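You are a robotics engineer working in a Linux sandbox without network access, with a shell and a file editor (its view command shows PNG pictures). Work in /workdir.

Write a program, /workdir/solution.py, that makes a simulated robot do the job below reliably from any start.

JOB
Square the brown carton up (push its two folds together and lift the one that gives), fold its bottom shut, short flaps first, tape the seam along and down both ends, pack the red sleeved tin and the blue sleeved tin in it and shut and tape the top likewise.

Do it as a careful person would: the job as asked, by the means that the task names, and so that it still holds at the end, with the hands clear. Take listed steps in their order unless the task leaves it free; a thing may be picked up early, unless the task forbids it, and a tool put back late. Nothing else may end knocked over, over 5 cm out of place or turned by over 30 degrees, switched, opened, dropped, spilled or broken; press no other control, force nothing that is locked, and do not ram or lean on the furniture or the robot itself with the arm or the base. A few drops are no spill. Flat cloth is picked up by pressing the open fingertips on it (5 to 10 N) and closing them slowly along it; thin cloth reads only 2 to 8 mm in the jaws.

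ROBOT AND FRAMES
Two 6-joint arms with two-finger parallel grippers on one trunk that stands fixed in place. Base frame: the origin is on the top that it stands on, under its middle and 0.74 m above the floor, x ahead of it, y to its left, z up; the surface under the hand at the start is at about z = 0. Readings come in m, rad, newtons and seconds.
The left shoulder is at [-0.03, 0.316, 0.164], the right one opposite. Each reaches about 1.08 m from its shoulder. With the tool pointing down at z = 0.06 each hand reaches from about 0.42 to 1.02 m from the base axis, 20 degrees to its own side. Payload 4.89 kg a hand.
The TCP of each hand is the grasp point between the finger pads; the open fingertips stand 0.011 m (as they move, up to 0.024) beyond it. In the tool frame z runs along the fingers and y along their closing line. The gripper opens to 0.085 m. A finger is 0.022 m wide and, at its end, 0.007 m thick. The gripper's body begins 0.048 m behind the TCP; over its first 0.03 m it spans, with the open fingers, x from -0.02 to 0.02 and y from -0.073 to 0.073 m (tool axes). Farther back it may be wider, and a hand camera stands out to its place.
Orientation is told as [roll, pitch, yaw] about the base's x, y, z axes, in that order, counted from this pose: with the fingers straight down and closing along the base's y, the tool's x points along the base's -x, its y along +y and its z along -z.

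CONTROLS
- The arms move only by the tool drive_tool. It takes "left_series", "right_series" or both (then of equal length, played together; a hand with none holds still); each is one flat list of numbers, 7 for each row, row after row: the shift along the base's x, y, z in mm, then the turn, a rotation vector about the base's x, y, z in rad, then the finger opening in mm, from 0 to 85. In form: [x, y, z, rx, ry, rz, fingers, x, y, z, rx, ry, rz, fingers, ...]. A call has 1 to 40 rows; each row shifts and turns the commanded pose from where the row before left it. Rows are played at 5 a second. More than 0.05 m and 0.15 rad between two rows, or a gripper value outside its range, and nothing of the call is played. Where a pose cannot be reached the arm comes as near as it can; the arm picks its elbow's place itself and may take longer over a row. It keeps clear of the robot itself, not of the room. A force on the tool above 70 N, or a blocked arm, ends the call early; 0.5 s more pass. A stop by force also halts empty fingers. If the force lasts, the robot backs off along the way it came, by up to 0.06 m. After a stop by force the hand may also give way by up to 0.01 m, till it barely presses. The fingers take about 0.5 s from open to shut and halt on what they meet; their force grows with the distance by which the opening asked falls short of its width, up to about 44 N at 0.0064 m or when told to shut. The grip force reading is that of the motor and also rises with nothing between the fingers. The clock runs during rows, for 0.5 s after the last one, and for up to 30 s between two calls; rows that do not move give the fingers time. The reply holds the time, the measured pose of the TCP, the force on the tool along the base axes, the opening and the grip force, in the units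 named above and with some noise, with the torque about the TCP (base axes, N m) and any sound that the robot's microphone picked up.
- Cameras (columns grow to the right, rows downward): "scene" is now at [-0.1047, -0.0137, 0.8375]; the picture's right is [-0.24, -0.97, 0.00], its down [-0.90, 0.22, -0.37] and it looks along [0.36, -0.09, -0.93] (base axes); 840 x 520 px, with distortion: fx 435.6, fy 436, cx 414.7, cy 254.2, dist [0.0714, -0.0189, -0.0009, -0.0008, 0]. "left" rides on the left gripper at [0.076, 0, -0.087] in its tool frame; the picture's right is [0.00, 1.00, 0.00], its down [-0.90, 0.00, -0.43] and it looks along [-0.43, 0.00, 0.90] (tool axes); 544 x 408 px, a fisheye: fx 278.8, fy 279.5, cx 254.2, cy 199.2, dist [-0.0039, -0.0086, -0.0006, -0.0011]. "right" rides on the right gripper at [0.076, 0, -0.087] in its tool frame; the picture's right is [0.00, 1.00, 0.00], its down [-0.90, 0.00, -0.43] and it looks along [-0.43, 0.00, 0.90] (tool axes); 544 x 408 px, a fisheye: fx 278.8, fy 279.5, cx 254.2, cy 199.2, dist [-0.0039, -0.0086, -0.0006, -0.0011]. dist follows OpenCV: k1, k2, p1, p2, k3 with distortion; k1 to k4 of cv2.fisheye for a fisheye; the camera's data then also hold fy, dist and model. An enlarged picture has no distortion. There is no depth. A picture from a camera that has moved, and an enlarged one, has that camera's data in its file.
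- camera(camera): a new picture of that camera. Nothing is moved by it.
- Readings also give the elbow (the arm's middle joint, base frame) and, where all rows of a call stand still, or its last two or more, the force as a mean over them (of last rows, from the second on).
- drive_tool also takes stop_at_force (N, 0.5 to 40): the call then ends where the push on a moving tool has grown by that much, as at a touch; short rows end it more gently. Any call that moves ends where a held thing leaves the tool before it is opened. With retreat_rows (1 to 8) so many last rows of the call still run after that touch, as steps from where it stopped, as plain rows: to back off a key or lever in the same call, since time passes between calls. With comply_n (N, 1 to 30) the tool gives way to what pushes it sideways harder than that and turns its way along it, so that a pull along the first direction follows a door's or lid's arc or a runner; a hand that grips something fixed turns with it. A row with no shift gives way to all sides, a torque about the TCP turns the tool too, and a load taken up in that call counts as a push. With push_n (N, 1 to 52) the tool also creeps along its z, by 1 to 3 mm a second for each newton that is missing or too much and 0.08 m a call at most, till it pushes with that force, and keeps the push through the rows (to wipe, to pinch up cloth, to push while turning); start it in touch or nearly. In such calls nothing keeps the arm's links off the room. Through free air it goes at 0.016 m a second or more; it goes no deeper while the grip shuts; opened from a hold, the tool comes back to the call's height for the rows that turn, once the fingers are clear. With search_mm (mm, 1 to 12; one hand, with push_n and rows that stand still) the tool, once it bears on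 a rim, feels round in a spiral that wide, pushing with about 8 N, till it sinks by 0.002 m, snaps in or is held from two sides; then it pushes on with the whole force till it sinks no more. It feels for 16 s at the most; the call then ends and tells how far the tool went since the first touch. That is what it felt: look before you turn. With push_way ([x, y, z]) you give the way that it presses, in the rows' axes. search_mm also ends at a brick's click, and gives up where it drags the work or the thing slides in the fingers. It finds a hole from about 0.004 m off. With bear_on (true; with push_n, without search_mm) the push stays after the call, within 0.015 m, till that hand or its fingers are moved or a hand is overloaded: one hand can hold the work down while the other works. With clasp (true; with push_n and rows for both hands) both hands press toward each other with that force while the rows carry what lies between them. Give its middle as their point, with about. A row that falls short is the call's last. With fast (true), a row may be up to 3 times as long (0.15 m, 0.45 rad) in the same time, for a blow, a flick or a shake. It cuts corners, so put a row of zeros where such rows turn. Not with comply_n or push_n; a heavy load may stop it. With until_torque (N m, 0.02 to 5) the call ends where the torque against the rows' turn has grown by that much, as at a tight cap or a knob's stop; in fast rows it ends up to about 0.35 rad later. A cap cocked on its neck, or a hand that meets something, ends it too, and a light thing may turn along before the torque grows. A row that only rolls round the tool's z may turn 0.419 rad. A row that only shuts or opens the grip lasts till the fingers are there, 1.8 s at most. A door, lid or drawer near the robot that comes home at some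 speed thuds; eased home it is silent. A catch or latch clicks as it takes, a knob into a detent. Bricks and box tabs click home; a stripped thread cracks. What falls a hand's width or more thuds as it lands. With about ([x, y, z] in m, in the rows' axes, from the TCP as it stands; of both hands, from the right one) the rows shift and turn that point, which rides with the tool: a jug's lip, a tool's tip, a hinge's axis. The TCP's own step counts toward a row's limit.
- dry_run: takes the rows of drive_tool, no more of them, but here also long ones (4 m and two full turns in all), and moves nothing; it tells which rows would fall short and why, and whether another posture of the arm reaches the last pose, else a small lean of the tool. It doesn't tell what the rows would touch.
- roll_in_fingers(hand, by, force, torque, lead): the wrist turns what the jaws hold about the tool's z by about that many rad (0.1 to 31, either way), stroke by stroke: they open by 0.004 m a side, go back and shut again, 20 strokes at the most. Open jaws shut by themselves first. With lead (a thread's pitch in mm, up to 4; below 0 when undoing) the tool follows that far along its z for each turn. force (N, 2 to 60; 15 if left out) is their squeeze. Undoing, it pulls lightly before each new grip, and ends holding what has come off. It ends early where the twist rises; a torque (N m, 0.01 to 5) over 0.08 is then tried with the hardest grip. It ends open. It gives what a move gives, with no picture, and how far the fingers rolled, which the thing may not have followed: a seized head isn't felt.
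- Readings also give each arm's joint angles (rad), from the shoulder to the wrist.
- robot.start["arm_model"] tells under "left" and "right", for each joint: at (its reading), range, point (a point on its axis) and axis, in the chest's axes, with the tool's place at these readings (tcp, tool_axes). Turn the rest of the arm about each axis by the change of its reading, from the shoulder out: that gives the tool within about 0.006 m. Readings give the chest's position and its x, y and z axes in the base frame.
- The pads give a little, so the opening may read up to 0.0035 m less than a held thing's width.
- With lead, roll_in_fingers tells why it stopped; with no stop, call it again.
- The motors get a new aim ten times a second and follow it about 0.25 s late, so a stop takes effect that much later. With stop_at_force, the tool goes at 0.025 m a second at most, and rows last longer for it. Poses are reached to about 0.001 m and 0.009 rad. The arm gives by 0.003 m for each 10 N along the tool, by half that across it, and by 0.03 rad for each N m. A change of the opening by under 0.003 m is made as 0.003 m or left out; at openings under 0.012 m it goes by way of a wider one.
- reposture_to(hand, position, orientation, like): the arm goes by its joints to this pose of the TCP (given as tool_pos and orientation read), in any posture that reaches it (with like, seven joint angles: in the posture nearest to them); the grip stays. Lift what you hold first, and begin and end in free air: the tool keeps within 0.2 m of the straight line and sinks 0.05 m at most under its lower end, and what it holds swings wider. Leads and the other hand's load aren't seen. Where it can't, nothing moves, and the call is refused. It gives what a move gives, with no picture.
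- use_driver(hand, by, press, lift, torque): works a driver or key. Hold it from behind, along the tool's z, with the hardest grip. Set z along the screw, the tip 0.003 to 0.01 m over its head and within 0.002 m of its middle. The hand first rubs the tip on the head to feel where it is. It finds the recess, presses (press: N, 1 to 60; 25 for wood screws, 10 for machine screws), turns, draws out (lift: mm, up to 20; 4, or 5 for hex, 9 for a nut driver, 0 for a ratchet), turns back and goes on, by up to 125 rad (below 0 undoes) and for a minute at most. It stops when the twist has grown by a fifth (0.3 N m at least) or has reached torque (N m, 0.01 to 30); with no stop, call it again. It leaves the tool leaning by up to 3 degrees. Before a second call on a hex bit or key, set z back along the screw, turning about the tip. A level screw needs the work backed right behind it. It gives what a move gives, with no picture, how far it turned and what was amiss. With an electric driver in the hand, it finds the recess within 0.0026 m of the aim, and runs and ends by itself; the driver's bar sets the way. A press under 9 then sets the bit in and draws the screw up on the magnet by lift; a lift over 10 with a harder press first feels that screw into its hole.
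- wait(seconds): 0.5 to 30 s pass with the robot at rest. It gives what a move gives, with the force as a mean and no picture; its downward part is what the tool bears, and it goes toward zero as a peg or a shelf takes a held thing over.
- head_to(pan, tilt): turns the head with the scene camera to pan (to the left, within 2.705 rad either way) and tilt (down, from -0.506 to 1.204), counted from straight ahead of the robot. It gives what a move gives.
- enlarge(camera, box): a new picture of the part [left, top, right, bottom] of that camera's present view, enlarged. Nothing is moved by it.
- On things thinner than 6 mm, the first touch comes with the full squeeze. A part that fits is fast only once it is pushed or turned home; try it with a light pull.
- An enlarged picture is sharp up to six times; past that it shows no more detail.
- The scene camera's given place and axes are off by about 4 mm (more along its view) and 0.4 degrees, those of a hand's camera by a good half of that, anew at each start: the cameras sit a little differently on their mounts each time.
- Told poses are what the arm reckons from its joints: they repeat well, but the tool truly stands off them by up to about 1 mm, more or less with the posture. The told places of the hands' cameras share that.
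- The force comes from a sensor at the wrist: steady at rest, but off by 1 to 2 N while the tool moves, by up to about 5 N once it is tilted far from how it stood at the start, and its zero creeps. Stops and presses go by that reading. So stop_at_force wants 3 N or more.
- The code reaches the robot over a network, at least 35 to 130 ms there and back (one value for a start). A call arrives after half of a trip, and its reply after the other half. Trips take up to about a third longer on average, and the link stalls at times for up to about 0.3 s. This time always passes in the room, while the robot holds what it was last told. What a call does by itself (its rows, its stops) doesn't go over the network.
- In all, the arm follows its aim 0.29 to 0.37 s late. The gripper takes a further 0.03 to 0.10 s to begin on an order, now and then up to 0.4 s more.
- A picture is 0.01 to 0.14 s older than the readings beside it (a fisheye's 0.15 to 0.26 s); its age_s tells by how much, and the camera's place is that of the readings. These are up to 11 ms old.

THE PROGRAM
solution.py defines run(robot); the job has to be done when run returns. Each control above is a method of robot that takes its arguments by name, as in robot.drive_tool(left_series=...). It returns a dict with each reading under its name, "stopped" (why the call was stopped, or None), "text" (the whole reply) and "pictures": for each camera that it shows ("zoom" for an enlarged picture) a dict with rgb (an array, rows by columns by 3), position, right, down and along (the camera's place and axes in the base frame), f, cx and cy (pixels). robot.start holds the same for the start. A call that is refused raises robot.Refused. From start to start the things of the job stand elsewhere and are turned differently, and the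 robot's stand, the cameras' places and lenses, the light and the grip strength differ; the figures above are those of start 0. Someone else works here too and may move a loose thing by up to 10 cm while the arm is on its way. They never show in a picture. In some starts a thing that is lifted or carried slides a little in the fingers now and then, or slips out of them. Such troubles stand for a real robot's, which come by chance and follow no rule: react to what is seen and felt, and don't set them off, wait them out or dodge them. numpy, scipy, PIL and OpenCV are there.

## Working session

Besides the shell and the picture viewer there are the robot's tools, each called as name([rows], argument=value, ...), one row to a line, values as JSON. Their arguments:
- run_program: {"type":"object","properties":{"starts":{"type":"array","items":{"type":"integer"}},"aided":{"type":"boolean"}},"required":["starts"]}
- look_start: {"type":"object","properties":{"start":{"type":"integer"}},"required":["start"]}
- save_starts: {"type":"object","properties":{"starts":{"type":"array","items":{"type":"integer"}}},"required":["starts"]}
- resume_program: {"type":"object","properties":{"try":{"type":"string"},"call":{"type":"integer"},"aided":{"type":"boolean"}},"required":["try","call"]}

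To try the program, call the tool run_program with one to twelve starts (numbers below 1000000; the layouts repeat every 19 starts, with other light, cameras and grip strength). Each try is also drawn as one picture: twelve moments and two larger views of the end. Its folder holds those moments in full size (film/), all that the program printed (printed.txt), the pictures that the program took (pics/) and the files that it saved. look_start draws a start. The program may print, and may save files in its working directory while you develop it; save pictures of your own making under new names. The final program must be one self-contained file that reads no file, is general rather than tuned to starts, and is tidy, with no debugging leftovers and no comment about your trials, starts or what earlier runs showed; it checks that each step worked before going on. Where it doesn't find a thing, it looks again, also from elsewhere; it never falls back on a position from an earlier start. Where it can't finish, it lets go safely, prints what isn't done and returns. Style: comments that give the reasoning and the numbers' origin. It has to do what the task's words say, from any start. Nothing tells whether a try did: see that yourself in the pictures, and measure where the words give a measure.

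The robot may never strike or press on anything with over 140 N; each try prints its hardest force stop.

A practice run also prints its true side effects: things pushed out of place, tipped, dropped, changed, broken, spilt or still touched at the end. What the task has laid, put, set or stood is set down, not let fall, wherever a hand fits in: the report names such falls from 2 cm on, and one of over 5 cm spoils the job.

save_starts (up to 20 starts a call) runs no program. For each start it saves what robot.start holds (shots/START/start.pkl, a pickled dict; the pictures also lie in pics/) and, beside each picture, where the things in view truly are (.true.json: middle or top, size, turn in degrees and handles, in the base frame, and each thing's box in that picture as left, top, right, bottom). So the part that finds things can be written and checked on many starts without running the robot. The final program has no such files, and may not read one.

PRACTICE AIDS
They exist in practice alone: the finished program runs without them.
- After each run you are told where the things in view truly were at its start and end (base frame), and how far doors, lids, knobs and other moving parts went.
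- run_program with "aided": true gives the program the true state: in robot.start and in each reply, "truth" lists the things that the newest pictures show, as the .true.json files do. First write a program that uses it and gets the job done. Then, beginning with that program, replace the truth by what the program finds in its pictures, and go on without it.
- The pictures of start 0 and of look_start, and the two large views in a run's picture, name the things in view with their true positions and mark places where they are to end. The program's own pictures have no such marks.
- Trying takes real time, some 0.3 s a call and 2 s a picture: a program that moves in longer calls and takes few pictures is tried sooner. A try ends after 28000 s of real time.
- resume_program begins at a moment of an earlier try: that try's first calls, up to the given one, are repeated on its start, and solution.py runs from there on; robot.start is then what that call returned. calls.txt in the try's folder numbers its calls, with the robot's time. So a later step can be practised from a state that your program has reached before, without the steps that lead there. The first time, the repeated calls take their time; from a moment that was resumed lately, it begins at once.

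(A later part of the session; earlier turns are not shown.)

```bash
cd /workdir; cat src/d_see.py
```

```text
# ---------------------------------------------------------------------------------------- pictures

# Colours are handled as logarithms of red, green and blue. Differences of these do not change with
# the light's strength or cast. Each vector below weighs them into one quality.
LIGHT = np.array([1, 1, 1]) / 3
RED = np.array([1, -1.7, 0.7])      # about 1 more on sleeve and gun than on wood, card or tape
BLUE = np.array([-1, 0, 1])         # about 1.5 more on the blue sleeve, 0.5 more on anything grey
CONTRAST = np.array([LIGHT, [3, -3, 0], [0, -3, 3]])   # hue counts thrice, as it varies little in wood


class Picture:
    """A camera's picture. The balls `hiding` mask the robot's own parts; `mount` is the camera's true pose in its told one."""

    def __init__(self, data, hiding, mount=np.eye(4)):
        camera = pose(data["position"], np.column_stack([data["right"], data["down"], data["along"]])) @ mount
        self.position, self.rotation = camera[:3, 3], camera[:3, :3]
        self.focal, self.centre = np.array([data["f"], data.get("fy", data["f"])]), np.array([data["cx"], data["cy"]])
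        self.model, self.distortion = data.get("model"), data.get("dist")
        self.image = np.dstack([np.log(data["rgb"].astype(np.float32) + 8), np.ones(data["rgb"].shape[:2], np.float32)])
        self.blurred = {}
        self.hide(hiding)

    def project(self, points):
        x, y, z = np.moveaxis(((points - self.position) @ self.rotation).astype(np.float32), -1, 0)
        if self.model == "fisheye":
            radius = np.hypot(x, y) + 1e-9
            angle = np.arctan2(radius, z)
            scale = angle * np.polyval([*self.distortion[3::-1], 1], angle ** 2) / radius
            x, y = x * scale, y * scale
        else:
            x, y = (np.clip(v / np.maximum(z, 0.01), -1.5, 1.5) for v in (x, y))
            if self.model:
                k1, k2, p1, p2, k3 = map(float, self.distortion)
                square = x * x + y * y
                scale = 1 + square * (k1 + square * (k2 + square * k3))
                x, y = (x * scale + 2 * p1 * x * y + p2 * (square + 2 * x * x),
                        y * scale + 2 * p2 * x * y + p1 * (square + 2 * y * y))
        return (np.stack([x, y], -1) * self.focal + self.centre).astype(np.float32)

    def hide(self, balls):
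        """Mark what lies behind these balls as not seen."""
        seen = self.image[..., 3].copy()
        for *centre, radius in balls:
            sight = centre - self.position
            if sight @ self.rotation[:, 2] > radius:
                across = axes(sight, self.rotation[:, 0])
                rim = [centre + radius * across @ [cos(angle), sin(angle), 0] for angle in range(0, 360, 30)]
                cv2.fillConvexPoly(seen, np.rint(self.project(np.array(rim))).astype(np.int32), 0)
        self.image, self.blurred = np.dstack([self.image[..., :3], seen]), {}

    def sample(self, points, blur):
        """The colours at these points, smoothed over `blur` metres there, and how far each is seen (0 to 1)."""
        pixels = self.project(points).reshape(-1, 2)
        sigma = max(0.5, round(2 * blur * self.focal[0] / norm(points.reshape(-1, 3)[0] - self.position)) / 2)
        if sigma not in self.blurred:
            self.blurred[sigma] = cv2.GaussianBlur(self.image, (0, 0), sigma)
        rows = np.resize(pixels, (len(pixels) // 1000 + 1, 1000, 2))   # remap takes no very long rows
        values = cv2.remap(self.blurred[sigma], rows, None, cv2.INTER_LINEAR).reshape(-1, 4)[:len(pixels)]
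        values = values.reshape(points.shape[:-1] + (4,))
        return values[..., :3], values[..., 3]


def step_of(colour, strength):
    """An edge with about this much more of a colour on its inside."""
    return lambda inside, on, outside: (inside - outside) @ colour / strength


def any_step(inside, on, outside):
    return norm((inside - outside) @ CONTRAST.T) / 0.3


def dark_line(strength):
    return lambda inside, on, outside: (np.minimum(inside @ LIGHT, outside @ LIGHT) - on @ LIGHT) / strength


PIECE = 4   # samples to a piece of an edge; they are averaged first, which evens out wood grain and noise


def straight(a, b, outward, pieces):
    """An edge from a to b as sample points, and the direction across it."""
    share = ((np.arange(pieces * PIECE) + 0.5) / (pieces * PIECE)).reshape(pieces, PIECE, 1)
    points = np.array(a) * (1 - share) + np.array(b) * share
    return points, outward + 0 * points


def circle(middle, radius, pieces):
    angles = np.linspace(0, 360, pieces * PIECE, endpoint=False).reshape(pieces, PIECE, 1)
    outward = X * cos(angles) + Y * sin(angles)
    return middle + radius * outward, outward


def joined(*edges):
    return tuple(np.concatenate(part) for part in zip(*edges))


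class Outline:
    """The edges by which a thing is known, in groups that each have their own look."""

    def __init__(self, *groups):
        self.groups = groups

    def score(self, picture, frames, width, groups=None):
        """How well the edges are met (0 to 1) at each of the poses, probing `width` metres to either side."""
        total, count = np.zeros(len(frames)), 0
        for look, (points, outward) in self.groups[:groups]:
            probes = np.stack([points - width * outward, points, points + width * outward])
            for first in range(0, len(frames), 2000):
                colours, seen = picture.sample(apply(frames[first:first + 2000], probes.reshape(-1, 3)), width / 2)
                strength = np.maximum(look(*np.moveaxis(colours.reshape(-1, *probes.shape).mean(3), 1, 0)), 0)
                is_seen = seen.reshape(-1, *probes.shape[:3]).min((1, 3)) > 0.95
                # A piece that is out of sight counts a little: more than a missing one, less than one that is met.
                total[first:first + 2000] += np.where(is_seen, strength / (strength + 0.4), 0.33).sum(1)
            count += len(points)
        return total / count

    def refine(self, picture, frame, width, reach=(0, 0)):
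        """The best pose near one, and its score. First all within `reach` (metres, degrees) are tried."""
        size = max(norm(points[..., :2]).max() for _, (points, _) in self.groups)
        finest = max(0.0015, 1.6 * norm(frame[:3, 3] - picture.position) / picture.focal[0])   # some pixels wide

        def best_of(shifts, turns, probe):
            steps = np.array(list(product(shifts, shifts, turns)))
            frames = shifted(frame, steps)
            scores = self.score(picture, frames, probe) - 1e-4 * norm(steps / (np.abs(steps).max(0) + 1e-9))
            return frames[scores.argmax()], scores.max(), not steps[scores.argmax()].any()

        frame = best_of(sweep(-reach[0], reach[0], width), sweep(-reach[1], reach[1], np.degrees(width / size)), width)[0]
        for probe in np.geomspace(width, finest / 4, 6):
            for _ in range(6):
                steps = np.array([-0.4, 0, 0.4]) * probe
                frame, score, stays = best_of(steps, np.degrees(steps / size), max(probe, finest))
                if stays:
                    break
        return frame, score

    def search(self, picture, points, pivots, yaws, width):
        """The best pose, and its score, of all that have one of the thing's `pivots` at one of the points."""
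        if not len(points):
            return None, 0
        frames = np.array([placed(np.array(pivot), 0 * Z, turn(Z, yaw)) for pivot, yaw in product(pivots, yaws)])
        frames = np.repeat(frames[None], len(points), 0)
        frames[..., :3, 3] += points[:, None]
        frames = frames.reshape(-1, 4, 4)
        frames = frames[np.argsort(-self.score(picture, frames, width, groups=1))[:3000]]
        frames, found = frames[np.argsort(-self.score(picture, frames, width))], []
        while len(frames) and len(found) < 4:
            found.append(self.refine(picture, frames[0], width))
            frames = frames[np.abs(frames - frames[0]).max((1, 2)) > 0.06]
        return max(found, key=lambda result: result[1])


def shifted(frame, steps):
    """A pose moved over the table by each step: x, y, and a turn about its own middle."""
    frames = np.repeat(frame[None], len(steps), 0)
    frames[:, :3, :3] = Rotation.from_rotvec(np.radians(steps[:, 2:]) * Z).as_matrix() @ frame[:3, :3]
    frames[:, :2, 3] += steps[:, :2]
    return frames


def tin_outline(colour):
    """The sleeve is 71 mm long. Of each side's upper and lower edge, one borders the colour, whichever way it is seen."""
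    length, width, height, sleeve = *TIN[:2], 2 * TIN[2], 0.0355
    return Outline(
        (step_of(colour, 1), joined(*[straight([s * sleeve, -width, height], [s * sleeve, width, height], s * X, 3) for s in (1, -1)])),
        (step_of(colour, 1), joined(*[straight([-sleeve, s * width, z], [sleeve, s * width, z], s * Y, 3) for s in (1, -1) for z in (0, height)])),
        (any_step, joined(*[straight([s * length, -width, height], [s * length, width, height], s * X, 2) for s in (1, -1)],
                          *[straight([e * sleeve, s * width, height], [e * length, s * width, height], s * Y, 1) for s in (1, -1) for e in (1, -1)])))


HUB = np.array([0.033, 0.0095, 0.054])
SLIT = np.array([0.052, 0.0875, 0.01])   # the middle of one slit between the flat carton's upper flaps


def gun_outline():
    """The red hub and handle, the roll's rim and the roller's black end."""
    return Outline(
        (step_of(RED, 0.7), circle(HUB, 0.037, 10)),
        (step_of(RED, 0.7), joined(*[straight([-0.148, HANDLE_LINE + s * 0.0105, z], [-0.035, HANDLE_LINE + s * 0.0105, z], s * Y, 4)
                                     for s in (1, -1) for z in (0.014, 0.044)],
                                   *[straight([x, HANDLE_LINE - 0.007, 0.042], [x, HANDLE_LINE + 0.007, 0.042], s * X, 2)
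                                     for x, s in ((-0.153, -1), (-0.025, 1))])),
        (any_step, circle(HUB, 0.053, 10)),
        (step_of(-LIGHT, 0.7), circle(ROLLER * (X + Y) + Z * HUB[2], ROLLER_RADIUS, 4)))


def carton_outline():
    """The flat carton's slits, rim and creases. The slits lie off its middle, which tells the two folds apart."""
    rim, crease, left, right = FLAT_HALF_WIDTH + 0.001, INNER[2], FIXED_FOLD + 0.003, GIVING_FOLD
    return Outline(
        (dark_line(0.4), joined(*[straight([SLIT[0], s * (crease + 0.003), SLIT[2]], [SLIT[0], s * (rim - 0.003), SLIT[2]], X, 3) for s in (1, -1)])),
        (any_step, joined(*[straight([left, s * rim, 0.007], [SLIT[0], s * rim, 0.011], s * Y, 4) for s in (1, -1)],
                          *[straight([SLIT[0], s * rim, 0.013], [right, s * rim, 0.012], s * Y, 5) for s in (1, -1)],
                          straight([left, -rim, 0.007], [left, rim, 0.007], -X, 7), straight([right, -rim, 0.012], [right, rim, 0.012], X, 7))),
        (dark_line(0.05), joined(*[straight([left, s * crease, 0.008], [right, s * crease, 0.014], Y, 4) for s in (1, -1)])))


# The leaflets are A3 sheets on stands that lean back. Their frame is at the middle of the lower edge.
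LEAFLET_HALF_WIDTH, LEAFLET_LENGTH, LEAFLET_SLOPE = 0.21, 0.297, X * sin(27) + Z * cos(27)


def leaflet_outline():
    foot = Y * LEAFLET_HALF_WIDTH
    return Outline(
        (step_of(LIGHT + BLUE, 0.8), straight(-foot, foot, -X, 8)),
        (step_of(LIGHT + BLUE, 0.8), joined(*[straight(s * foot, s * foot + 0.12 * LEAFLET_SLOPE, s * Y, 3) for s in (1, -1)])))


def leaflet_block(place):
    """The sheet with 2 cm behind it."""
    return place @ pose(0 * Z, axes(LEAFLET_SLOPE, X)) @ pose([0.01, 0, LEAFLET_LENGTH / 2]), np.array([0.01, LEAFLET_HALF_WIDTH, LEAFLET_LENGTH / 2])


OUTLINES = {"gun": gun_outline(), "red tin": tin_outline(RED), "blue tin": tin_outline(BLUE / 1.5), "carton": carton_outline()}
MAP_POINTS = np.insert(MAP_LOW + MAP_STEP * np.moveaxis(np.indices(MAP_SHAPE), 0, -1), 2, 0, -1)


def table_colour(colours, seen):
    """The wood's colour: the median of all that is brownish within the arms' reach."""
    return np.median(colours[(seen > 0.95) & (colours @ BLUE < -0.2) & (norm(MAP_POINTS - [0.3, -0.1, 0]) < 0.6)], 0)


def find(picture, name, near=None):
    """The best pose for a loose thing anywhere in a picture, or within 20 cm of a pose, and its score."""
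    outline = OUTLINES[name]
    height = {"gun": HUB[2], "carton": SLIT[2]}.get(name, 2 * TIN[2])
    points = MAP_POINTS + height * Z
    colours, seen = picture.sample(points, 0.001)
    if name == "carton":   # a slit is much darker than the plain brown card on both sides of it
        closed = cv2.morphologyEx(colours, cv2.MORPH_CLOSE, np.ones((3, 3)))
        plain = cv2.morphologyEx(closed, cv2.MORPH_GRADIENT, np.ones((7, 7))).max(-1) < 0.3
        clue = (closed - colours) @ LIGHT * plain * (norm((closed - table_colour(colours, seen)) @ CONTRAST.T) < 0.6)
        pivots, yaws, width, least = (SLIT, SLIT * [1, -1, 1]), range(0, 360, 2), 0.005, 0.1
    else:
        clue = cv2.blur((colours - table_colour(colours, seen)) @ (BLUE / 1.5 if name == "blue tin" else RED) * seen, (7, 7))
        pivots, yaws = ([HUB], range(0, 360, 5)) if name == "gun" else ([height * Z], range(0, 180, 10))
        width, least = 0.006, 0.35
    possible = (seen > 0.95) & (points[..., 0] < 0.62) & (near is None or norm(MAP_POINTS - near[:3, 3]) < 0.2)
    clue = np.where(possible, clue, 0).ravel()
    order = np.argsort(-clue)[:400]
    return outline.search(picture, points.reshape(-1, 3)[order[clue[order] > least]], pivots, yaws, width)


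def find_leaflets(picture):
    outline, found = leaflet_outline(), []
    points = MAP_POINTS[(MAP_POINTS[..., 0] > 0.3) & (MAP_POINTS[..., 0] < 0.62)].reshape(-1, MAP_SHAPE[1], 3)[:, ::3].reshape(-1, 3)
    for _ in range(2):
        place, score = outline.search(picture, points, [0 * Z], range(-16, 17, 4), 0.006)
        found += [place] * int(score > FOUND)
        points = points[np.abs(points[:, 1] - place[1, 3]) > 2 * LEAFLET_HALF_WIDTH]
    return found


def strange_cells(picture, places):
    """The map cells that show anything but bare table and the loose things at these places, and those seen at all."""
    colours, seen = picture.sample(MAP_POINTS, 0.002)
    difference = colours - table_colour(colours, seen)
    # Shadows change the wood's lightness softly and its hue hardly; things differ in hue or have sharp edges.
    sharp = cv2.morphologyEx((colours @ LIGHT).astype(np.float32), cv2.MORPH_GRADIENT, np.ones((3, 3)))
    strange = ((np.abs(difference @ BLUE) > 0.25) | (difference @ RED > 0.25) | (sharp > 0.4)) & (seen > 0.95)
    shown = picture.project(MAP_POINTS)
    for name, place in places.items():
        for frame, half in blocks_of(name, place):
            hull = cv2.convexHull(picture.project(apply(frame, np.array(list(product((1, -1), repeat=3))) * (half + [0.014, 0.014, 0]))))
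            covered = np.zeros(picture.image.shape[:2], np.uint8)
            cv2.fillConvexPoly(covered, np.rint(hull).astype(np.int32), 1)
            strange &= cv2.remap(covered, shown, None, cv2.INTER_NEAREST) == 0
    return strange, seen > 0.95


def clutter_map(pictures, places):
    """Each map cell's distance from anything but bare table and the loose things."""
    strange, seen = np.any([strange_cells(picture, places) for picture in pictures], 0)
    strange = cv2.morphologyEx(strange.astype(np.uint8), cv2.MORPH_OPEN, np.ones((2, 2)))
    _, labels, stats, _ = cv2.connectedComponentsWithStats(strange)
    strange = (stats[:, cv2.CC_STAT_AREA] > 12)[labels] & (labels > 0)   # smaller specks are knots in the wood
    strange = cv2.morphologyEx(strange.astype(np.uint8), cv2.MORPH_CLOSE, np.ones((7, 7))) > 0   # wooden parts look like table
    nearest = distance_transform_edt(~seen, return_distances=False, return_indices=True)
    return distance_transform_edt(~strange[tuple(nearest)]) * MAP_STEP   # what is hidden is taken to be like its surroundings


POST_BALLS = np.array([[*a + (b - a) * share, radius] for a, b, radius in zip(POST_FROM, POST_TO, POST_RADII)
                       for share in sweep(0, 0.85, 0.03)])   # its top is behind the scene camera
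# The caps' outlines from the head, with the arms folded back, measured at a height of 0.22 m.
CAPS, CAP_RADII = np.array([[0.0574, 0.4147, 0.22], [0.0574, -0.4167, 0.22]]), np.array([0.059, 0.0535, 0])
FOUND = 0.42   # an outline scores about 0.55 on its thing, and below this elsewhere
HEAD_PANS, HEAD_TILT = (-0.15, -0.7, 0.4), 1.2   # the first looks at the table between the arms


class Eyes:
    """Takes pictures and finds the things in them."""

    def __init__(self, cell):
        self.cell, self.robot = cell, cell.robot
        self.mount = np.eye(4)   # the scene camera's true pose in its told one
        self.pan = self.overview = None

    def clear_view(self, pan=HEAD_PANS[0]):
        self.cell.fold_back(*self.cell.arms)
        if pan != self.pan:
            self.robot.head_to(pan=pan, tilt=HEAD_TILT)
            self.pan = pan

    def scene_picture(self, data):
        return Picture(data, np.vstack([POST_BALLS, *[arm.balls() + [0, 0, 0, 0.012] for arm in self.cell.arms]]), self.mount)

    def look(self, pan=HEAD_PANS[0]):
        self.clear_view(pan)
        return self.scene_picture(self.robot.camera(camera="scene")["pictures"]["scene"])

    def calibrate(self):
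        """Correct the scene camera by the blue caps on the arms' bases; untold, it is off by 1 cm on the table."""
        self.clear_view()
        picture = self.overview = Picture(self.robot.camera(camera="scene")["pictures"]["scene"], NO_LOAD)
        points, outward = circle(0 * Z, 1, 16)
        outline = Outline((any_step, (points * CAP_RADII, outward)))
        caps = [outline.refine(picture, pose(cap), 0.004, (0.024, 0)) for cap in CAPS]
        if min(score for _, score in caps) > FOUND:
            true, shown = ((np.array(points) - picture.position) @ picture.rotation for points in (CAPS, [cap[:3, 3] for cap, _ in caps]))
            # The least turn and shift, weighed by their told spreads, that bring both caps within half a millimetre.
            error = least_squares(lambda error: [*np.cross(unit(Rotation.from_rotvec(error[:3]).apply(shown)), true - error[3:]).ravel() / 0.0005,
                                                 *error / [0.007, 0.007, 0.007, 0.004, 0.004, 0.008]], np.zeros(6)).x
            self.mount = pose(error[3:], Rotation.from_rotvec(error[:3]).as_matrix())

    def close_up(self, middle, radius):
        """An enlarged part of the scene camera's view."""
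        self.clear_view()
        whole = self.overview
        centre, half = whole.project(middle), radius * whole.focal[0] / norm(middle - whole.position)
        size = whole.image.shape[1::-1]
        box = np.clip([centre - half, centre + half], 0, size).ravel()
        return self.scene_picture(self.robot.enlarge(camera="scene", box=[int(edge) for edge in box])["pictures"]["zoom"])

    def hand_picture(self, arm):
        self.cell.wait(0.5)   # its pictures are up to 0.26 s old
        fingers = [[*apply(arm.tool, [0, side * (arm.width / 2 + out), along]), radius] for side in (1, -1)
                   for out, along, radius in ((0.004, 0.01, 0.014), (0.008, -0.008, 0.016), (0.016, -0.03, 0.022), (-0.02, -0.068, 0.025))]
        hiding = np.vstack([fingers, POST_BALLS, self.cell.other(arm).balls()])
        return Picture(self.robot.camera(camera=arm.side)["pictures"][arm.side], hiding)

    def views(self):
        """Pictures of the table from ever other places."""
        for pan in HEAD_PANS:
            yield self.look(pan)
        for arm, x, y in ((self.cell.right, 0.4, -0.45), (self.cell.right, 0.3, -0.7), (self.cell.left, 0.35, 0.05)):
            with suppress(Trouble):
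                self.cell.travel(arm, pose([x, y, 0.36], TOOL_DOWN))
                yield self.hand_picture(arm)

    def find_things(self, names, known):
        """The places of loose things, and the pictures that it took. `known` are the places of others."""
        places, pictures = {}, []
        for picture in self.views():
            pictures.append(picture)
            for name in sorted(set(names) - set(places), key=lambda name: name != "gun"):
                place, score = find(self.without_gun(picture, name, {**known, **places}), name)
                if score > FOUND:
                    places[name] = place
            if len(places) == len(names):
                return places, pictures
        raise Trouble("could not find the " + " and the ".join(sorted(set(names) - set(places))))

    @staticmethod
    def without_gun(picture, name, places):
        """The gun's red hub can pass for the red tin, so it is masked for that."""
        if name != "red tin" or "gun" not in places:
            return picture
        picture = copy(picture)
        picture.hide([[*apply(places["gun"], HUB), 0.04]])
        return picture

    def survey(self):
        """Find the loose things, and note all else on the bench as things to keep clear of."""
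        cell = self.cell
        # Until the bench has been seen, the hands keep above the leaflets' height and go no farther ahead.
        cell.drive({arm: [raised(arm.aim, max(0, 0.42 - arm.aim[2, 3]))] for arm in cell.arms})
        cell.blocks["bench"] = [(pose([0.75, 0, 0]), np.array([0.5, 2, 0.3])),
                                (pose(X * (max(arm.tool[0, 3] for arm in cell.arms) + 0.25)), np.array([0.1, 2, 2]))]
        self.calibrate()
        places, pictures = self.find_things(list(OUTLINES), {})
        pictures = [picture for picture in pictures if picture.model != "fisheye"]
        leaflets = [place for picture in pictures for place in find_leaflets(picture)]
        cell.clutter = clutter_map(pictures, places)
        if leaflets:   # their stands are 17 cm deep, so the wall is no nearer than that behind them
            wall = pose(X * (max(place[0, 3] for place in leaflets) + 0.27)), np.array([0.1, 2, 2])
            cell.blocks["bench"] = [wall, *map(leaflet_block, leaflets)]
        return places

    def loose_thing(self, name, places, arm):
        """Where a thing is that a hand is lined up on; someone may have moved it meanwhile."""
        picture = self.without_gun(self.hand_picture(arm), name, places)
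        place, score = OUTLINES[name].refine(picture, places[name], 0.003, (0.012, 5))
        if score > FOUND and (apart(place, places[name]) < np.array([0.007, 0.06])).all():
            return places[name]   # that is within this camera's own error
        place, score = find(picture, name, places[name])
        if score < FOUND:
            place = self.find_things([name], places)[0][name]
        if name in TINS and place[:3, 0] @ places[name][:3, 0] < 0:
            place = place @ on_table(0, 0, 180)
        return place

    def flat_carton(self, place):
        """Where the flat carton is, which should be near this place."""
        seen, score = OUTLINES["carton"].refine(self.close_up(apply(place, FLAT_MIDDLE * X), 0.26), place, 0.004, (0.025, 8))
        return seen if score > FOUND else self.find_things(["carton"], {})[0]["carton"]
```

```bash
cd /workdir; cat dev/kmock.py dev/kall.sh dev/lay.py dev/surv.py; cat dev/see.py
```

```text
# kinematic mock of the whole job on true layouts: kmock.py K [K..]
import sys,time,pickle,io,contextlib,traceback
sys.path.insert(0,'/workdir/dev')
import lay, xlib
src=''.join(open('/workdir/src/'+f).read() for f in('a_geo.py','b_arm.py','c_things.py','e_job.py'))
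S=type(sys)('S'); exec(compile(src,'SRC','exec'),S.__dict__); import numpy as np
open('/tmp/SRC.py','w').write(src)
def true_map(k):
    dy,dx,th,B=lay.layout(k)
    P=np.stack(list(np.meshgrid(*[S.MAP_LOW[i]+S.MAP_STEP*np.arange(S.MAP_SHAPE[i]) for i in(0,1)],indexing='ij'))+[np.zeros(S.MAP_SHAPE)+0.003],-1)
    d=np.min([xlib.sdf(P,*b) for n,b in B.items()]+[P[...,1]-(dy-0.8),P[...,0]+0.12-dx],0)
    return np.maximum(d,0),{n:[B[n]] for n in('leaf','leaf2','wall')},th
class Rob:
    def __init__(s,k):
        s.d=pickle.load(open(f'/workdir/shots/{k}/start.pkl','rb')); s.t=0; s.n=0; s.low=[]
        s.q={h:xlib.qof(s.d,h) for h in('left','right')}; s.M={h:xlib.fk(h,s.q[h]) for h in s.q}; s.w={h:0.085 for h in s.q}; s.start=s.reply(); s.held={}
    def reply(s):
        r=dict(s.d,text='',stopped=None,heard='snap')
        for h in s.q: r[h+'_tool_pos']=list(s.M[h][:3,3]); r[h+'_orientation']=xlib.rpy(s.M[h]); r[h+'_joint angles']=xlib.q7(s.q[h]); r[h+'_grip_width']=s.w[h]
        return r
    def drive_tool(s,left_series=None,right_series=None,**kw):
        ser={h:np.reshape(v,(-1,7)) for h,v in(('left',left_series),('right',right_series)) if v is not None}; s.n+=1; s.t+=0.6; worst=(9,)
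        for i in range(len(list(ser.values())[0])):
            s.t+=max(0.2,max(np.linalg.norm(v[i,:3]) for v in ser.values())/25*('stop_at_force' in kw))
            for h,v in ser.items():
                assert np.linalg.norm(v[i,:3])<=50 and np.linalg.norm(v[i,3:6])<=0.15 and 0<=v[i,6]<=85,v[i]
                s.M[h]=xlib.T(s.M[h][:3,3]+v[i,:3]/1000,xlib.Rot.from_rotvec(v[i,3:6]).as_matrix()@s.M[h][:3,:3]); s.w[h]=max(v[i,6]/1000,s.held.get(h,0))
                if v[i,6]>0: s.held.pop(h,0)
                q=xlib.ik(h,s.M[h]); c=xlib.clear(h,q,s.q['left' if h=='right' else 'right'],s.w[h])
                if np.abs(q-s.q[h]).max()>0.7: c=(-0.4,'jump%d'%np.abs(q-s.q[h]).argmax())
                s.q[h]=q; worst=min(worst,c+(h,))
        if worst[0]<0: s.low.append((s.step,[f.name for f in traceback.extract_stack() if f.filename=='SRC'][-3:-1],worst))
        return s.reply()
    def wait(s,seconds): s.t+=seconds; return s.reply()
def go(k):
    rob=Rob(k); places,bench,clutter=pickle.load(open('/workdir/dev/surv/%d.pkl'%k,'rb')); tall={'bench':bench}
    class Eyes:
        def __init__(s,cell): s.cell=cell
        def rise(s):
            c=s.cell; c.blocks.update(tall); c.clutter=clutter
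            c.drive({a:[S.raised(a.aim,0.42-a.aim[2,3])] for a in c.arms}); c.fold_back(*c.arms)
        def survey(s):
            s.rise()
            return places
        def loose_thing(s,name,places,arm): rob.held[arm.side]=0.022 if name=='gun' else 0.057; rob.keep=True; return places[name]
        def calibrate(s,p): return p
        def flat_carton(s,p): return p
        def box(s,b): return b
    S.Eyes=Eyes; S.Cell.press=lambda *a: None
    if not hasattr(S.Cell,'grip0'): S.Cell.grip0=S.Cell.grip
    def grip(c,arm,op):
        if op==0 and traceback.extract_stack()[-2].name=='pick': rob.held[arm.side]=0.022 if arm.opening<0.06 else 0.057
        S.Cell.grip0(c,arm,op)
    S.Cell.grip=grip
    job=S.Job(rob); t0=time.time(); out=''
    try:
        for what,step in job.steps():
            rob.step=what; step()
            if what=='plan': out+=' W%s S%s'%(np.round(S.table_place(job.taping_site),2).tolist(),np.round(S.table_place(job.squaring_site[0]),2).tolist()+[job.squaring_site[1]])
            if what=='clear a place': out+=' tins%s'%[np.round(S.table_place(job.places[n]),2).tolist() for n in S.TINS]
            if what=='plan': out+=' gun%s b%.0f'%(np.round(S.table_place(job.gun_spot),2).tolist(),np.degrees(np.arcsin(job.taping_grip[0,2])))
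        res='OK'
    except Exception as e:
        res='FAIL %s: %r %s'%(what,e,[(f.name,f.lineno) for f in traceback.extract_tb(e.__traceback__) if f.filename=='SRC'])
    import draw,cv2; im=draw.draw(S,job,[(f,h,c) for f,h,c in((getattr(job,'taping_site',None),[0.104,0.079,0],(0,160,0)),) if f is not None]); cv2.putText(im,str(k),(5,25),0,0.8,(0,0,0),2); cv2.imwrite('/tmp/km%d.png'%k,im); go.job=job
    print(k,res,'sim %.0f s %d calls cpu %.0f'%(rob.t,rob.n,time.time()-t0),out.replace(', ',','),rob.low[:4] or '',flush=True)
if __name__=='__main__':
    for k in sys.argv[1:]: go(int(k))
#!/bin/bash
cd /workdir; L=${@:-0 1 3 4 5 6 7 8 9 10 11 12 13 14 15 16 17 18}
echo $L | tr ' ' '\n' | OMP_NUM_THREADS=1 xargs -P2 -n1 python dev/kmock.py 2>&1 | sort -n | sed 's/np.float64//g' | cut -c1-${W:-400}
# true layouts for offline checks
import json,glob,sys
sys.path.insert(0,'/workdir/dev'); from xlib import *
DY={0:.05,1:.3,2:-.4,3:.15,4:0,5:0,6:-.05,7:0,8:0,9:.2,10:.3,11:0,12:.1,13:.05,14:.05,15:.1,16:.15,17:.1,18:.1}
def box(x0,x1,y0,y1,h): return T([(x0+x1)/2,(y0+y1)/2,0]),np.array([(x1-x0)/2,(y1-y0)/2,h])
def leaf(x,y,yaw):
    R=rot(Z,rad(yaw+90)); f=np.array([x,y,0])-R@[0.0965,0,0]; R2=R@rot(Y,rad(27))
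    return T(f+R2@[0.02,0,0.1485],R2),np.array([0.02,0.21,0.1485])
def layout(k):
    dy=DY[k]; dx=-0.05 if k in(0,6,13,14) else 0; th={}
    for f in glob.glob(f'/workdir/shots/{k}/pics/*.true.json'):
        for t in json.load(open(f))['things']:
            if 'centre' in t and 'yaw' in t and not(t['name']=='leaflet' and t['centre'][1]>dy): th[t['name']]=(*t['centre'][:2],t['yaw'])
    extra={1:{'red tape gun':(0.229,-0.25,-18)},2:{'brown carton':(0.16,-0.64,-44),'leaflet':(0.59,-0.70,-90)},6:{'brown carton':(0.1,-0.24,-7)},
      8:{'red tape gun':(0.25,-0.62,10)},9:{'red tape gun':(0.33,-0.43,15)},10:{'red tape gun':(0.27,-0.33,0)},12:{'red tape gun':(0.25,-0.5,0)},15:{'red tape gun':(0.25,-0.52,0)},16:{'red tape gun':(0.25,-0.47,0)}}
    for n,v in extra.get(k,{}).items(): th.setdefault(n,v)
    B={'leaf':leaf(*th['leaflet']),'leaf2':leaf(0.6+dx,dy+0.45,-90),'wall':(T([0.82+dx,0,0.5]),np.array([0.1,2,1])),'nuts':box(0.17+dx,0.35+dx,dy+0.075,dy+0.23,0.047),
       'handles':box(0.37+dx,0.475+dx,dy+0.092,dy+0.2,0.02),'blocks':box(0.22+dx,0.49+dx,dy+0.25,dy+0.9,0.06),'pies':box(0.565+dx,0.67+dx,dy-0.045,dy+0.18,0.045),'pie':box(0.57+dx,0.67+dx,dy-0.75,dy-0.65,0.045)}
    return dy,dx,th,B
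# run the real survey offline on saved pictures -> /workdir/dev/surv/K.pkl
import sys; sys.path.insert(0,'/workdir/dev')
from see import *
import os,kmock
os.makedirs('/workdir/dev/surv',exist_ok=True)
def survey(r):
    k=int(r.split('start')[-1])%19; rob=kmock.Rob(k); rob.step=''; D=xlib.loadpic(sorted(glob.glob(r+'/pics/00[56]_scene.png'))[0])
    rob.head_to=lambda **kw: None; rob.camera=lambda camera: {'pictures':{'scene':D}}
    job=S.Job(rob); job.survey(); return k,job
if __name__=='__main__':
  for r in sorted(glob.glob('/workdir/runs/035*'))+sorted(glob.glob('/workdir/runs/038*')):
    if int(r.split('start')[-1])%19==2 or (sys.argv[1:] and str(int(r.split('start')[-1])%19) not in sys.argv[1:]): continue
    t0=time.time(); k,job=survey(r); th=lay.layout(k)[2]; o=''
    for n,tn,d in(('red tin','red sleeved tin',90),('blue tin','blue sleeved tin',90),('carton','brown carton',0),('gun','red tape gun',0)):
        e=S.table_place(job.places[n])-np.array(th[tn])-[0,0,d]; o+=' | %s (%.1f %.1f %.1f)'%(n,e[0]*1000,e[1]*1000,S.wrapped(e[2],180 if d else 360))
    print(k,'%.1fs'%(time.time()-t0),o,len(job.cell.blocks['bench']),flush=True)
    pickle.dump((job.places,job.cell.blocks['bench'],job.cell.clutter),open('/workdir/dev/surv/%d.pkl'%k,'wb'))
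# helpers for perception tests
import sys,glob,json,time,re,pickle
sys.path.insert(0,'/workdir/dev')
import numpy as np, cv2, xlib, lay
src=''.join(open('/workdir/src/'+f).read() for f in('a_geo.py','b_arm.py','c_things.py','d_see.py','e_job.py'))
S=type(sys)('S'); open('/tmp/SRC.py','w').write(src); exec(compile(src,'/tmp/SRC.py','exec'),S.__dict__)
np.set_printoptions(precision=3,suppress=True,linewidth=200)
def truth(r):
    T={}
    for l in open(r+'/truth.jsonl'):
        for t in json.loads(l)['truth']: T[t['name']]=t
    return T
def hiding(ql=None,qr=None):
    b=[S.Arm(h).body(np.array(q) if q is not None else S.FOLDED_BACK,0.085,S.NO_LOAD)[0] for h,q in(('left',ql),('right',qr))]
    return S.robot_balls(b)
def overlay(pic,rgb,outline,frame,col=(0,255,0)):
    for look,(pts,out) in outline.groups:
        for u in pic.project(S.apply(frame,pts.reshape(-1,3))): cv2.circle(rgb,(int(round(u[0]*4)),int(round(u[1]*4))),3,col,-1,cv2.LINE_AA,2)
def shots(r):
    """(log entry, picture data) for each picture of a dev run"""
    L=[json.loads(l) for l in open(r+'/truth.jsonl')]; F=[f for f in sorted(glob.glob(r+'/pics/*.png')) if '/000_' not in f]
    F=F[-len(L):]; return [(l,xlib.loadpic(f),f) for l,f in zip(L,F)]
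class FakeCell:
    def __init__(s,l,D):
        s.arms=s.left,s.right=S.Arm('left'),S.Arm('right')
        for a,q,w in zip(s.arms,l['q'],l['w']): a.joints=np.array(q); a.width=w; a.tool=a.shape(a.joints)[0]
        s.robot=s; s.D=D
    def camera(s,camera): return {'pictures':{camera:s.D}}
    def wait(s,t): pass
    def other(s,a): return s.right if a is s.left else s.left
def picture_of(l,D):
    c=FakeCell(l,D); e=S.Eyes(c); e.mount=np.array(l['corr'])
    return e.scene_picture(D) if l['cam'] in('scene','zoom') else e.hand_picture(getattr(c,l['cam']))
def mm(f): p=S.table_place(f); return '(%.0f %.0f %.1f)'%(p[0]*1000,p[1]*1000,p[2])
def true_place(l,name):
    n,d={'carton':('brown carton',0),'gun':('red tape gun',0),'red tin':('red sleeved tin',90),'blue tin':('blue sleeved tin',90)}[name]
    return next((S.on_table(*t['centre'][:2],t['yaw']+d) for t in l['truth'] or () if t['name']==n),None)
def sheet(ims,cols,W,path='/workdir/v/a.png'):
    ims=[cv2.resize(i,(W,int(W*i.shape[0]/i.shape[1])),interpolation=cv2.INTER_AREA) for i in ims]; H=max(i.shape[0] for i in ims)
    ims=[cv2.copyMakeBorder(i,0,H-i.shape[0],0,0,0) for i in ims]; ims+=[ims[0]*0]*(-len(ims)%cols)
    cv2.imwrite(path,np.vstack([np.hstack(ims[i:i+cols]) for i in range(0,len(ims),cols)])[...,::-1])
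```

View /workdir/runs/043_start16/film.png

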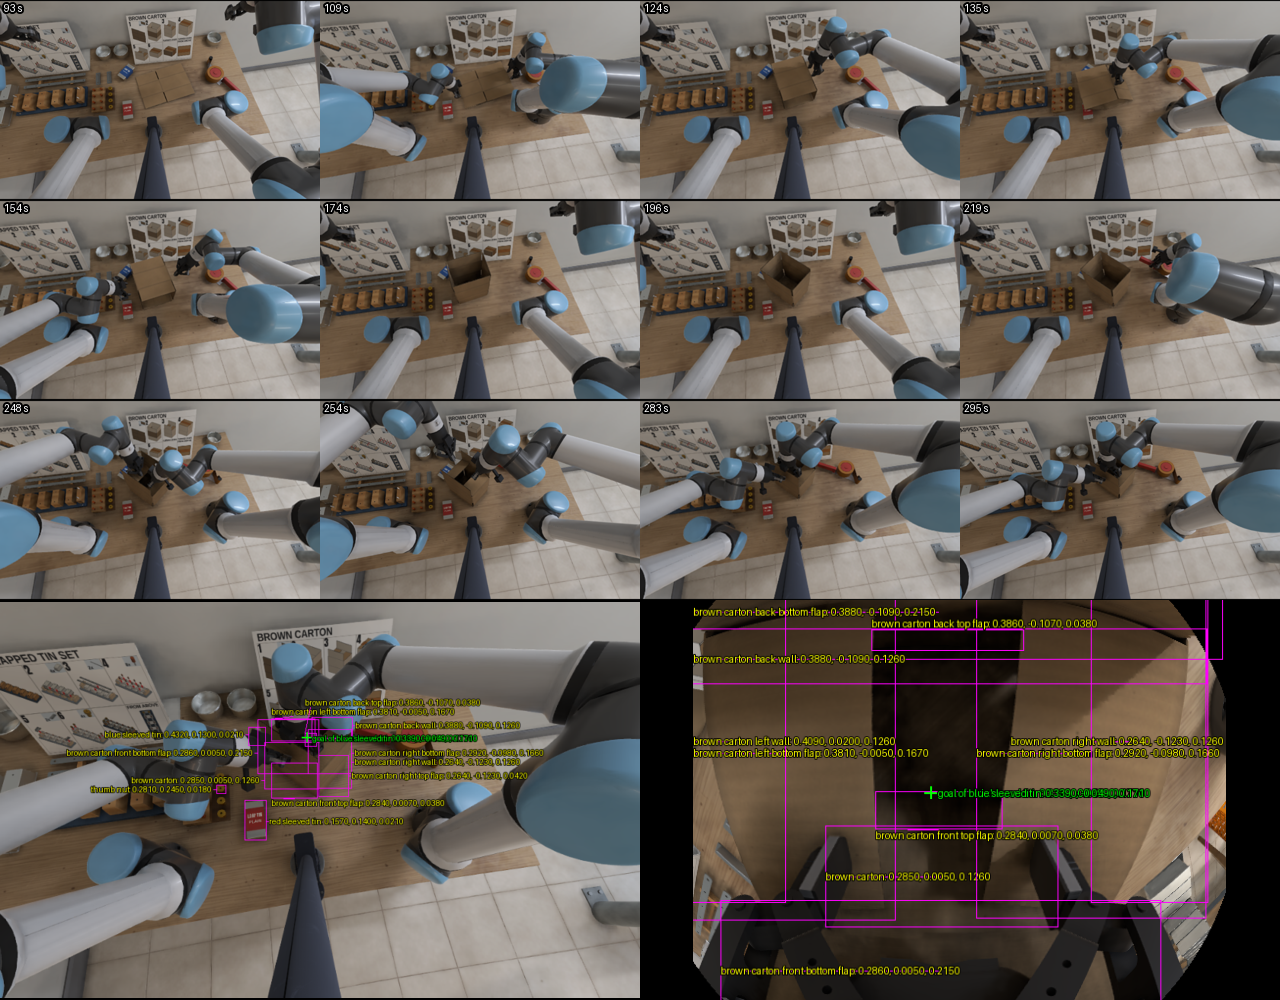

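```bash
cd /workdir; cat > /tmp/k1.py <<'E'
import sys; sys.path.insert(0,'/workdir/dev')
from see import *
import kmock
from itertools import product
X,Y,Z=np.eye(3)
def cell_for(k):
    rob=kmock.Rob(k); c=S.Cell(rob); places,bench,c.clutter=pickle.load(open('/workdir/dev/surv/%d.pkl'%k,'rb')); c.blocks['bench']=bench; return c,places
if __name__=='__main__':
  for k,site in((16,(0.28,0,45)),(0,(0.26,-0.05,45)),(6,(0.26,-0.14,45)),(4,(0.28,-0.09,45))):
    c,places=cell_for(k); P=S.Planner(c)
    for up in(0,1):
        box=S.Box(S.on_table(*site)@S.pose(0*Z,S.turn(X,180))) if not up else S.Box(S.on_table(*site),(-1,))
        ground,top=box.ground(),box.top()
        for arm in c.arms:
          for side,end in product((1,-1),(1,-1)):
            hinge=ground@S.pose([0,side*0.075,top-0.004]); o=''
            for lean,cam in product((45,55,70),(1,-1)):
                grip=S.pose([end*0.088,side*0.002,0.05],S.leaning(end*X,lean,cam*X))
                poses=[hinge@S.pose(0*Z,S.turn(X,side*a))@grip for a in S.sweep(0,42,7)]
                m=S.Move([S.drawn_back(poses[0],0.06),*poses])
                holds=[ground@S.touching(np.array([0,-side*0.03,top-0.004]),S.leaning(-side*Y,l,cm*Y),S.OPEN,-Z) for l,cm in product((0,5),(-1,1))]
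                holds=[S.Move([S.raised(h,0.11),h]) for h in holds]
                with P.supposing(box=box.body(*[([0,s*0.075,top],[0.1,0.004,0.075]) for s in(1,-1)])):
                    r=c.rate(arm,[m],0.03,work='box',beside=S.NO_LOAD)[0]
                    r2=c.rate(c.other(arm),holds,S.OPEN,work='box',beside=m.balls).max() if r>0 else -1
                o+=' %d/%d:%s'%(lean,cam,'-' if min(r,r2)<=0 else '%.0f'%(min(r,r2)*1000))
            if ':-' in o and o.count(':-')==6: continue
            print(k,up,arm.side,'side',side,'end',end,o)
E
OMP_NUM_THREADS=1 python /tmp/k1.py
```

```text
16 0 left side 1 end 1  45/1:24 45/-1:6 55/1:31 55/-1:28 70/1:34 70/-1:34
16 0 left side -1 end 1  45/1:24 45/-1:6 55/1:31 55/-1:28 70/1:- 70/-1:22
16 0 right side -1 end 1  45/1:- 45/-1:3 55/1:- 55/-1:11 70/1:- 70/-1:-
16 0 right side -1 end -1  45/1:6 45/-1:14 55/1:- 55/-1:- 70/1:- 70/-1:-
16 1 left side 1 end 1  45/1:24 45/-1:6 55/1:31 55/-1:28 70/1:34 70/-1:34
16 1 left side -1 end 1  45/1:24 45/-1:6 55/1:31 55/-1:28 70/1:- 70/-1:22
16 1 right side -1 end 1  45/1:- 45/-1:3 55/1:- 55/-1:11 70/1:- 70/-1:-
0 0 left side 1 end 1  45/1:24 45/-1:6 55/1:31 55/-1:28 70/1:34 70/-1:34
0 0 left side -1 end 1  45/1:24 45/-1:6 55/1:23 55/-1:23 70/1:- 70/-1:-
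0 1 left side 1 end 1  45/1:24 45/-1:6 55/1:31 55/-1:28 70/1:30 70/-1:34
0 1 left side -1 end 1  45/1:24 45/-1:6 55/1:23 55/-1:23 70/1:- 70/-1:-
6 0 left side 1 end 1  45/1:24 45/-1:6 55/1:31 55/-1:28 70/1:34 70/-1:34
6 0 left side -1 end 1  45/1:24 45/-1:6 55/1:19 55/-1:19 70/1:- 70/-1:-
6 1 left side 1 end 1  45/1:24 45/-1:6 55/1:31 55/-1:28 70/1:30 70/-1:34
6 1 left side -1 end 1  45/1:24 45/-1:6 55/1:19 55/-1:19 70/1:- 70/-1:-
4 0 left side 1 end 1  45/1:24 45/-1:6 55/1:31 55/-1:28 70/1:34 70/-1:34
4 0 left side -1 end 1  45/1:24 45/-1:6 55/1:31 55/-1:28 70/1:- 70/-1:20
4 0 right side -1 end 1  45/1:- 45/-1:- 55/1:- 55/-1:7 70/1:- 70/-1:-
4 1 left side 1 end 1  45/1:24 45/-1:6 55/1:31 55/-1:28 70/1:30 70/-1:34
4 1 left side -1 end 1  45/1:24 45/-1:6 55/1:31 55/-1:28 70/1:- 70/-1:20
```

```bash
cd /workdir; python - <<'E'
s=open('src/e_job.py').read()
a=s.index('    def long_folding(self, box):'); b=s.index('    def taping(self, box, grip):')
s=s[:a]+'''    def long_folding(self, box):
        """The moves that turn one long flap by its corner, hold the short ones down meanwhile, and shut each long one."""
        ground, top = box.ground(), box.top()

        def shutting(outward):
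            hinge, found = outward * INNER[1] + Z * (top - CARD), []
            for lean, aside, camera in product((35, 25, 45), (0, 20, -20), (outward, -outward, X, -X)):
                rotation = turn(Y, aside) @ leaning(outward, lean, camera)
                poses = [flap_hand(ground, hinge, outward, rotation, angle) for angle in (-20, *sweep(-5, 90, 10), 60, 30)]
                found.append(Move([pose(ground[:3, :3] @ outward * 0.03 + Z * 0.03) @ poses[0], *poses, raised(poses[-1], 0.06)]))
            return found

        hinge, pinches = ground @ pose([0, INNER[1], top - CARD]), []
        for lean, camera in product((55, 65), (1, -1)):   # leant that far, the gripper's links stay beyond the box's end
            grip = pose([INNER[0] - 0.012, CARD / 2, 0.05], leaning(X, lean, camera * X))
            poses = [hinge @ pose(0 * Z, turn(X, angle)) @ grip for angle in (*sweep(0, 42, 7), 28, 14)]
            pinches.append(Move([drawn_back(poses[0], 0.06), *poses, drawn_back(poses[-1], 0.06)]))
        holds = [ground @ touching(np.array([0, -0.03, top - 2 * CARD]), leaning(-Y, lean, camera * Y), OPEN, -Z)
                 for lean, camera in product((0, 5), (-1, 1))]
        with self.supposing(box=box.body(*[([0, side * INNER[1], top], [INNER[0], CARD, FLAP]) for side in (1, -1)])):
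            pinch, hold = self.cell.choose_pair(pinches, 0.03, [Move([raised(hold, 0.11), hold]) for hold in holds], OPEN, "box")
        with self.supposing(box=box.body()):
            right = self.cell.choose(self.right, shutting(-Y), SHUT, work="box", beside=pinch.balls[-4:])
            return pinch, hold, right, self.cell.choose(self.left, shutting(Y), SHUT, work="box", beside=right.balls[-4:])

'''+s[b:]
a=s.index('    def fold_long_flaps(self):'); b=s.index('    # ---- tape')
s=s[:a]+'''    def fold_long_flaps(self):
        """Fold the long flaps over the short ones; they spring back to about 50 degrees.

        A long flap would jam on the edge of a short one that stands up, so the right hand holds both
        short flaps down until a long one covers them. Its crease takes more force than the table's
        friction holds, so the left hand pinches that flap and turns it, which also keeps the box in place.
        """
        cell, left, right = self.cell, self.left, self.right
        pinch, hold, first, second = self.plan.long_folding(self.box)
        cell.begin(pinch, hold)
        cell.play([pinch], 1, 2, 0.008, guard=6)
        cell.grip(left, 0.012)
        cell.grip(left, SHUT)
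        cell.drive({right: [raised(hold.poses[1], 0.045)]}, 0.02)
        cell.play([hold], 1, 2, 0.005, guard=15)
        cell.play([pinch], 2, -3, 0.006, 0.07)
        cell.play([hold], 0, 1, 0.02)
        for move in first, second:
            cell.begin(move, staying=cell.other(move.arm))
            unloaded = move.arm.force
            cell.play([move], 1, 2, 0.02)
            cell.play([move], 2, -3, 0.005, guard=15)
            cell.press(move.arm, -Z, 10, 0.0003, unloaded)
            if move is first:
                cell.play([pinch], -3, -1, 0.006, 0.07)
                cell.grip(left, 0.02)
                cell.play([pinch], -1, None, 0.015)
        cell.play([first, second], -3, None, 0.015)
        cell.blocks["box"] = self.box.roofed()

'''+s[b:]
s=s.replace('''            left.engaged = True
            cell.begin(move)
            left.engaged = False
''','''            cell.begin(move, staying=left)
''')
open('src/e_job.py','w').write(s)
s=open('src/b_arm.py').read()
s=s.replace('''        self.engaged = False        # True while it has to stay where it is
''','')
s=s.replace('''    def travel(self, arm, goal, opening=None):
        """Go through free air to a tool pose; an idle other arm makes way first."""
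        if not self.other(arm).engaged:
''','''    def travel(self, arm, goal, opening=None, staying=None):
        """Go through free air to a tool pose. The other arm makes way first, unless it is staying."""
        if staying is None:
''')
s=s.replace('''    def begin(self, *moves):
        """Bring the hands to the first poses of their moves."""
        for move in moves:
            self.travel(move.arm, move.poses[0], move.opening)
            move.arm.engaged = True
        for move in moves:
            move.arm.engaged = False
''','''    def begin(self, *moves, staying=None):
        """Bring the hands to the first poses of their moves."""
        for move in moves:
            self.travel(move.arm, move.poses[0], move.opening, staying)
            staying = move.arm
''')
open('src/b_arm.py','w').write(s)
E
grep -n engaged src/*.py
cat > /tmp/x.py <<'E'
def _flaps(tag):
    r=SPY.enlarge(camera='scene',box=[300,120,520,300]); T={t['name']:t for t in r['truth']}
    log('   ',tag,' '.join('%s=%.0f'%(''.join(w[0] for w in k.split()[2:4]),t['now']) for k,t in sorted(T.items()) if 'now' in t and 'carton' in k),[(t['top'],t['yaw']) for k,t in T.items() if k=='brown carton inside'])
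_p=Cell.play
def _play(s,moves,a,b,*x,**k):
    _p(s,moves,a,b,*x,**k); _flaps('%s %s:%s'%(moves[0].arm.side,a,b))
Cell.play=_play
E
dev/kall.sh 16; python dev/build.py dev 042 9 last=10 /tmp/x.py
```

```text
16 OK sim 679 s 232 calls cpu 30  W[0.29,-0.0,45.0] S[0.29,-0.04,-80.0,0] gun[0.38,-0.46,-105.0] b33 tins[[0.17,0.14,0.0],[0.43,0.13,135.0]] 
resume 042_start16 call 99
```

resume_program(try="042_start16", call=99, aided=true)

```text
start 16: the program ran to its end; ended at 323 s after 39 calls; force stops 0; side effects: none; picture: runs/044_start16/film.png
truly, at the start (base frame, m): brown carton middle [0.25, -0.112, 0.002], turned -103.0 degrees; red sleeved tin middle [0.162, 0.115, 0.021], turned -26.0 degrees; brown carton inside top [0.207, -0.102, 0.079], turned -103.0 degrees; blue sleeved tin middle [0.388, 0.12, 0.021], turned 171.0 degrees; round pie tin middle [0.62, 0.28, 0.023], turned -90.0 degrees; round pie tin middle [0.615, 0.155, 0.023], turned -90.0 degrees; leaflet middle [0.593, -0.146, 0.133], turned -92.0 degrees; end handle middle [0.425, 0.257, 0.009], turned -90.0 degrees; end handle middle [0.425, 0.332, 0.009], turned -90.0 degrees; tack pin middle [0.324, 0.3, 0.025], turned -90.0 degrees; thumb nut middle [0.324, 0.245, 0.018], turned -90.0 degrees; tack pin middle [0.324, 0.345, 0.025], turned -90.0 degrees; tack pin middle [0.281, 0.3, 0.025], turned -90.0 degrees; thumb nut middle [0.281, 0.245, 0.018], turned -90.0 degrees; tack pin middle [0.281, 0.345, 0.025], turned -90.0 degrees; tack pin middle [0.238, 0.3, 0.025], turned -90.0 degrees
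truly, at the end (base frame, m): brown carton middle [0.233, 0.055, 0.127], turned -137.0 degrees; red sleeved tin middle [0.157, 0.14, 0.021], turned -90.0 degrees; blue sleeved tin middle [0.432, 0.13, 0.021], turned -135.0 degrees; brown carton front bottom flap middle [0.254, 0.033, 0.201], turned to 51.0 degrees (shut 90.0, open 0.0); brown carton back bottom flap middle [0.316, -0.037, 0.2], turned to 52.6 degrees (shut 90.0, open 0.0); brown carton right bottom flap middle [0.239, -0.046, 0.175], turned to 87.9 degrees (shut 90.0, open 0.0); brown carton left bottom flap middle [0.331, 0.041, 0.175], turned to 87.8 degrees (shut 90.0, open 0.0); brown carton back wall middle [0.336, -0.06, 0.127], turned to 91.0 degrees (shut 90.0, open 0.0); brown carton right wall middle [0.21, -0.072, 0.127], turned to 89.0 degrees (shut 90.0, open 0.0); brown carton left wall middle [0.36, 0.067, 0.127], turned to 89.0 degrees (shut 90.0, open 0.0); brown carton back top flap middle [0.336, -0.059, 0.038], turned to 1.5 degrees (shut 90.0, open 0.0); brown carton front top flap middle [0.234, 0.054, 0.038], turned to 0.4 degrees (shut 90.0, open 0.0); brown carton left top flap middle [0.359, 0.067, 0.042], turned to 0.2 degrees (shut 90.0, open 0.0); brown carton right top flap middle [0.21, -0.072, 0.042], turned to -0.0 degrees (shut 90.0, open 0.0); leaflet middle [0.593, -0.146, 0.133], turned -92.0 degrees; thumb nut middle [0.238, 0.245, 0.018], turned -90.0 degrees
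truly, parts that move: brown carton right bottom flap turns from 90 (shut) to 0 (open) degrees: 64.7 at the start, 64.7 to 92.9 on the way, 87.9 at the end; brown carton left bottom flap turns from 90 (shut) to 0 (open) degrees: 66.5 at the start, 66.5 to 92.8 on the way, 87.8 at the end; brown carton back bottom flap turns from 90 (shut) to 0 (open) degrees: -0.4 at the start, -0.4 to 90.3 on the way, 52.6 at the end; brown carton front bottom flap turns from 90 (shut) to 0 (open) degrees: -0.3 at the start, -0.3 to 90.3 on the way, 51 at the end; brown carton left wall turns from 90 (shut) to 0 (open) degrees: 87.4 at the start, 87.3 to 89 on the way, 89 at the end; brown carton right wall turns from 90 (shut) to 0 (open) degrees: 87.4 at the start, 87.2 to 89 on the way, 89 at the end; brown carton back wall turns from 90 (shut) to 0 (open) degrees: 92.6 at the start, 91 to 92.7 on the way, 91 at the end; brown carton left top flap turns from 90 (shut) to 0 (open) degrees: 0.2 at the start, 0.2 to 0.2 on the way, 0.2 at the end
done
steps 9@100 real 70
```

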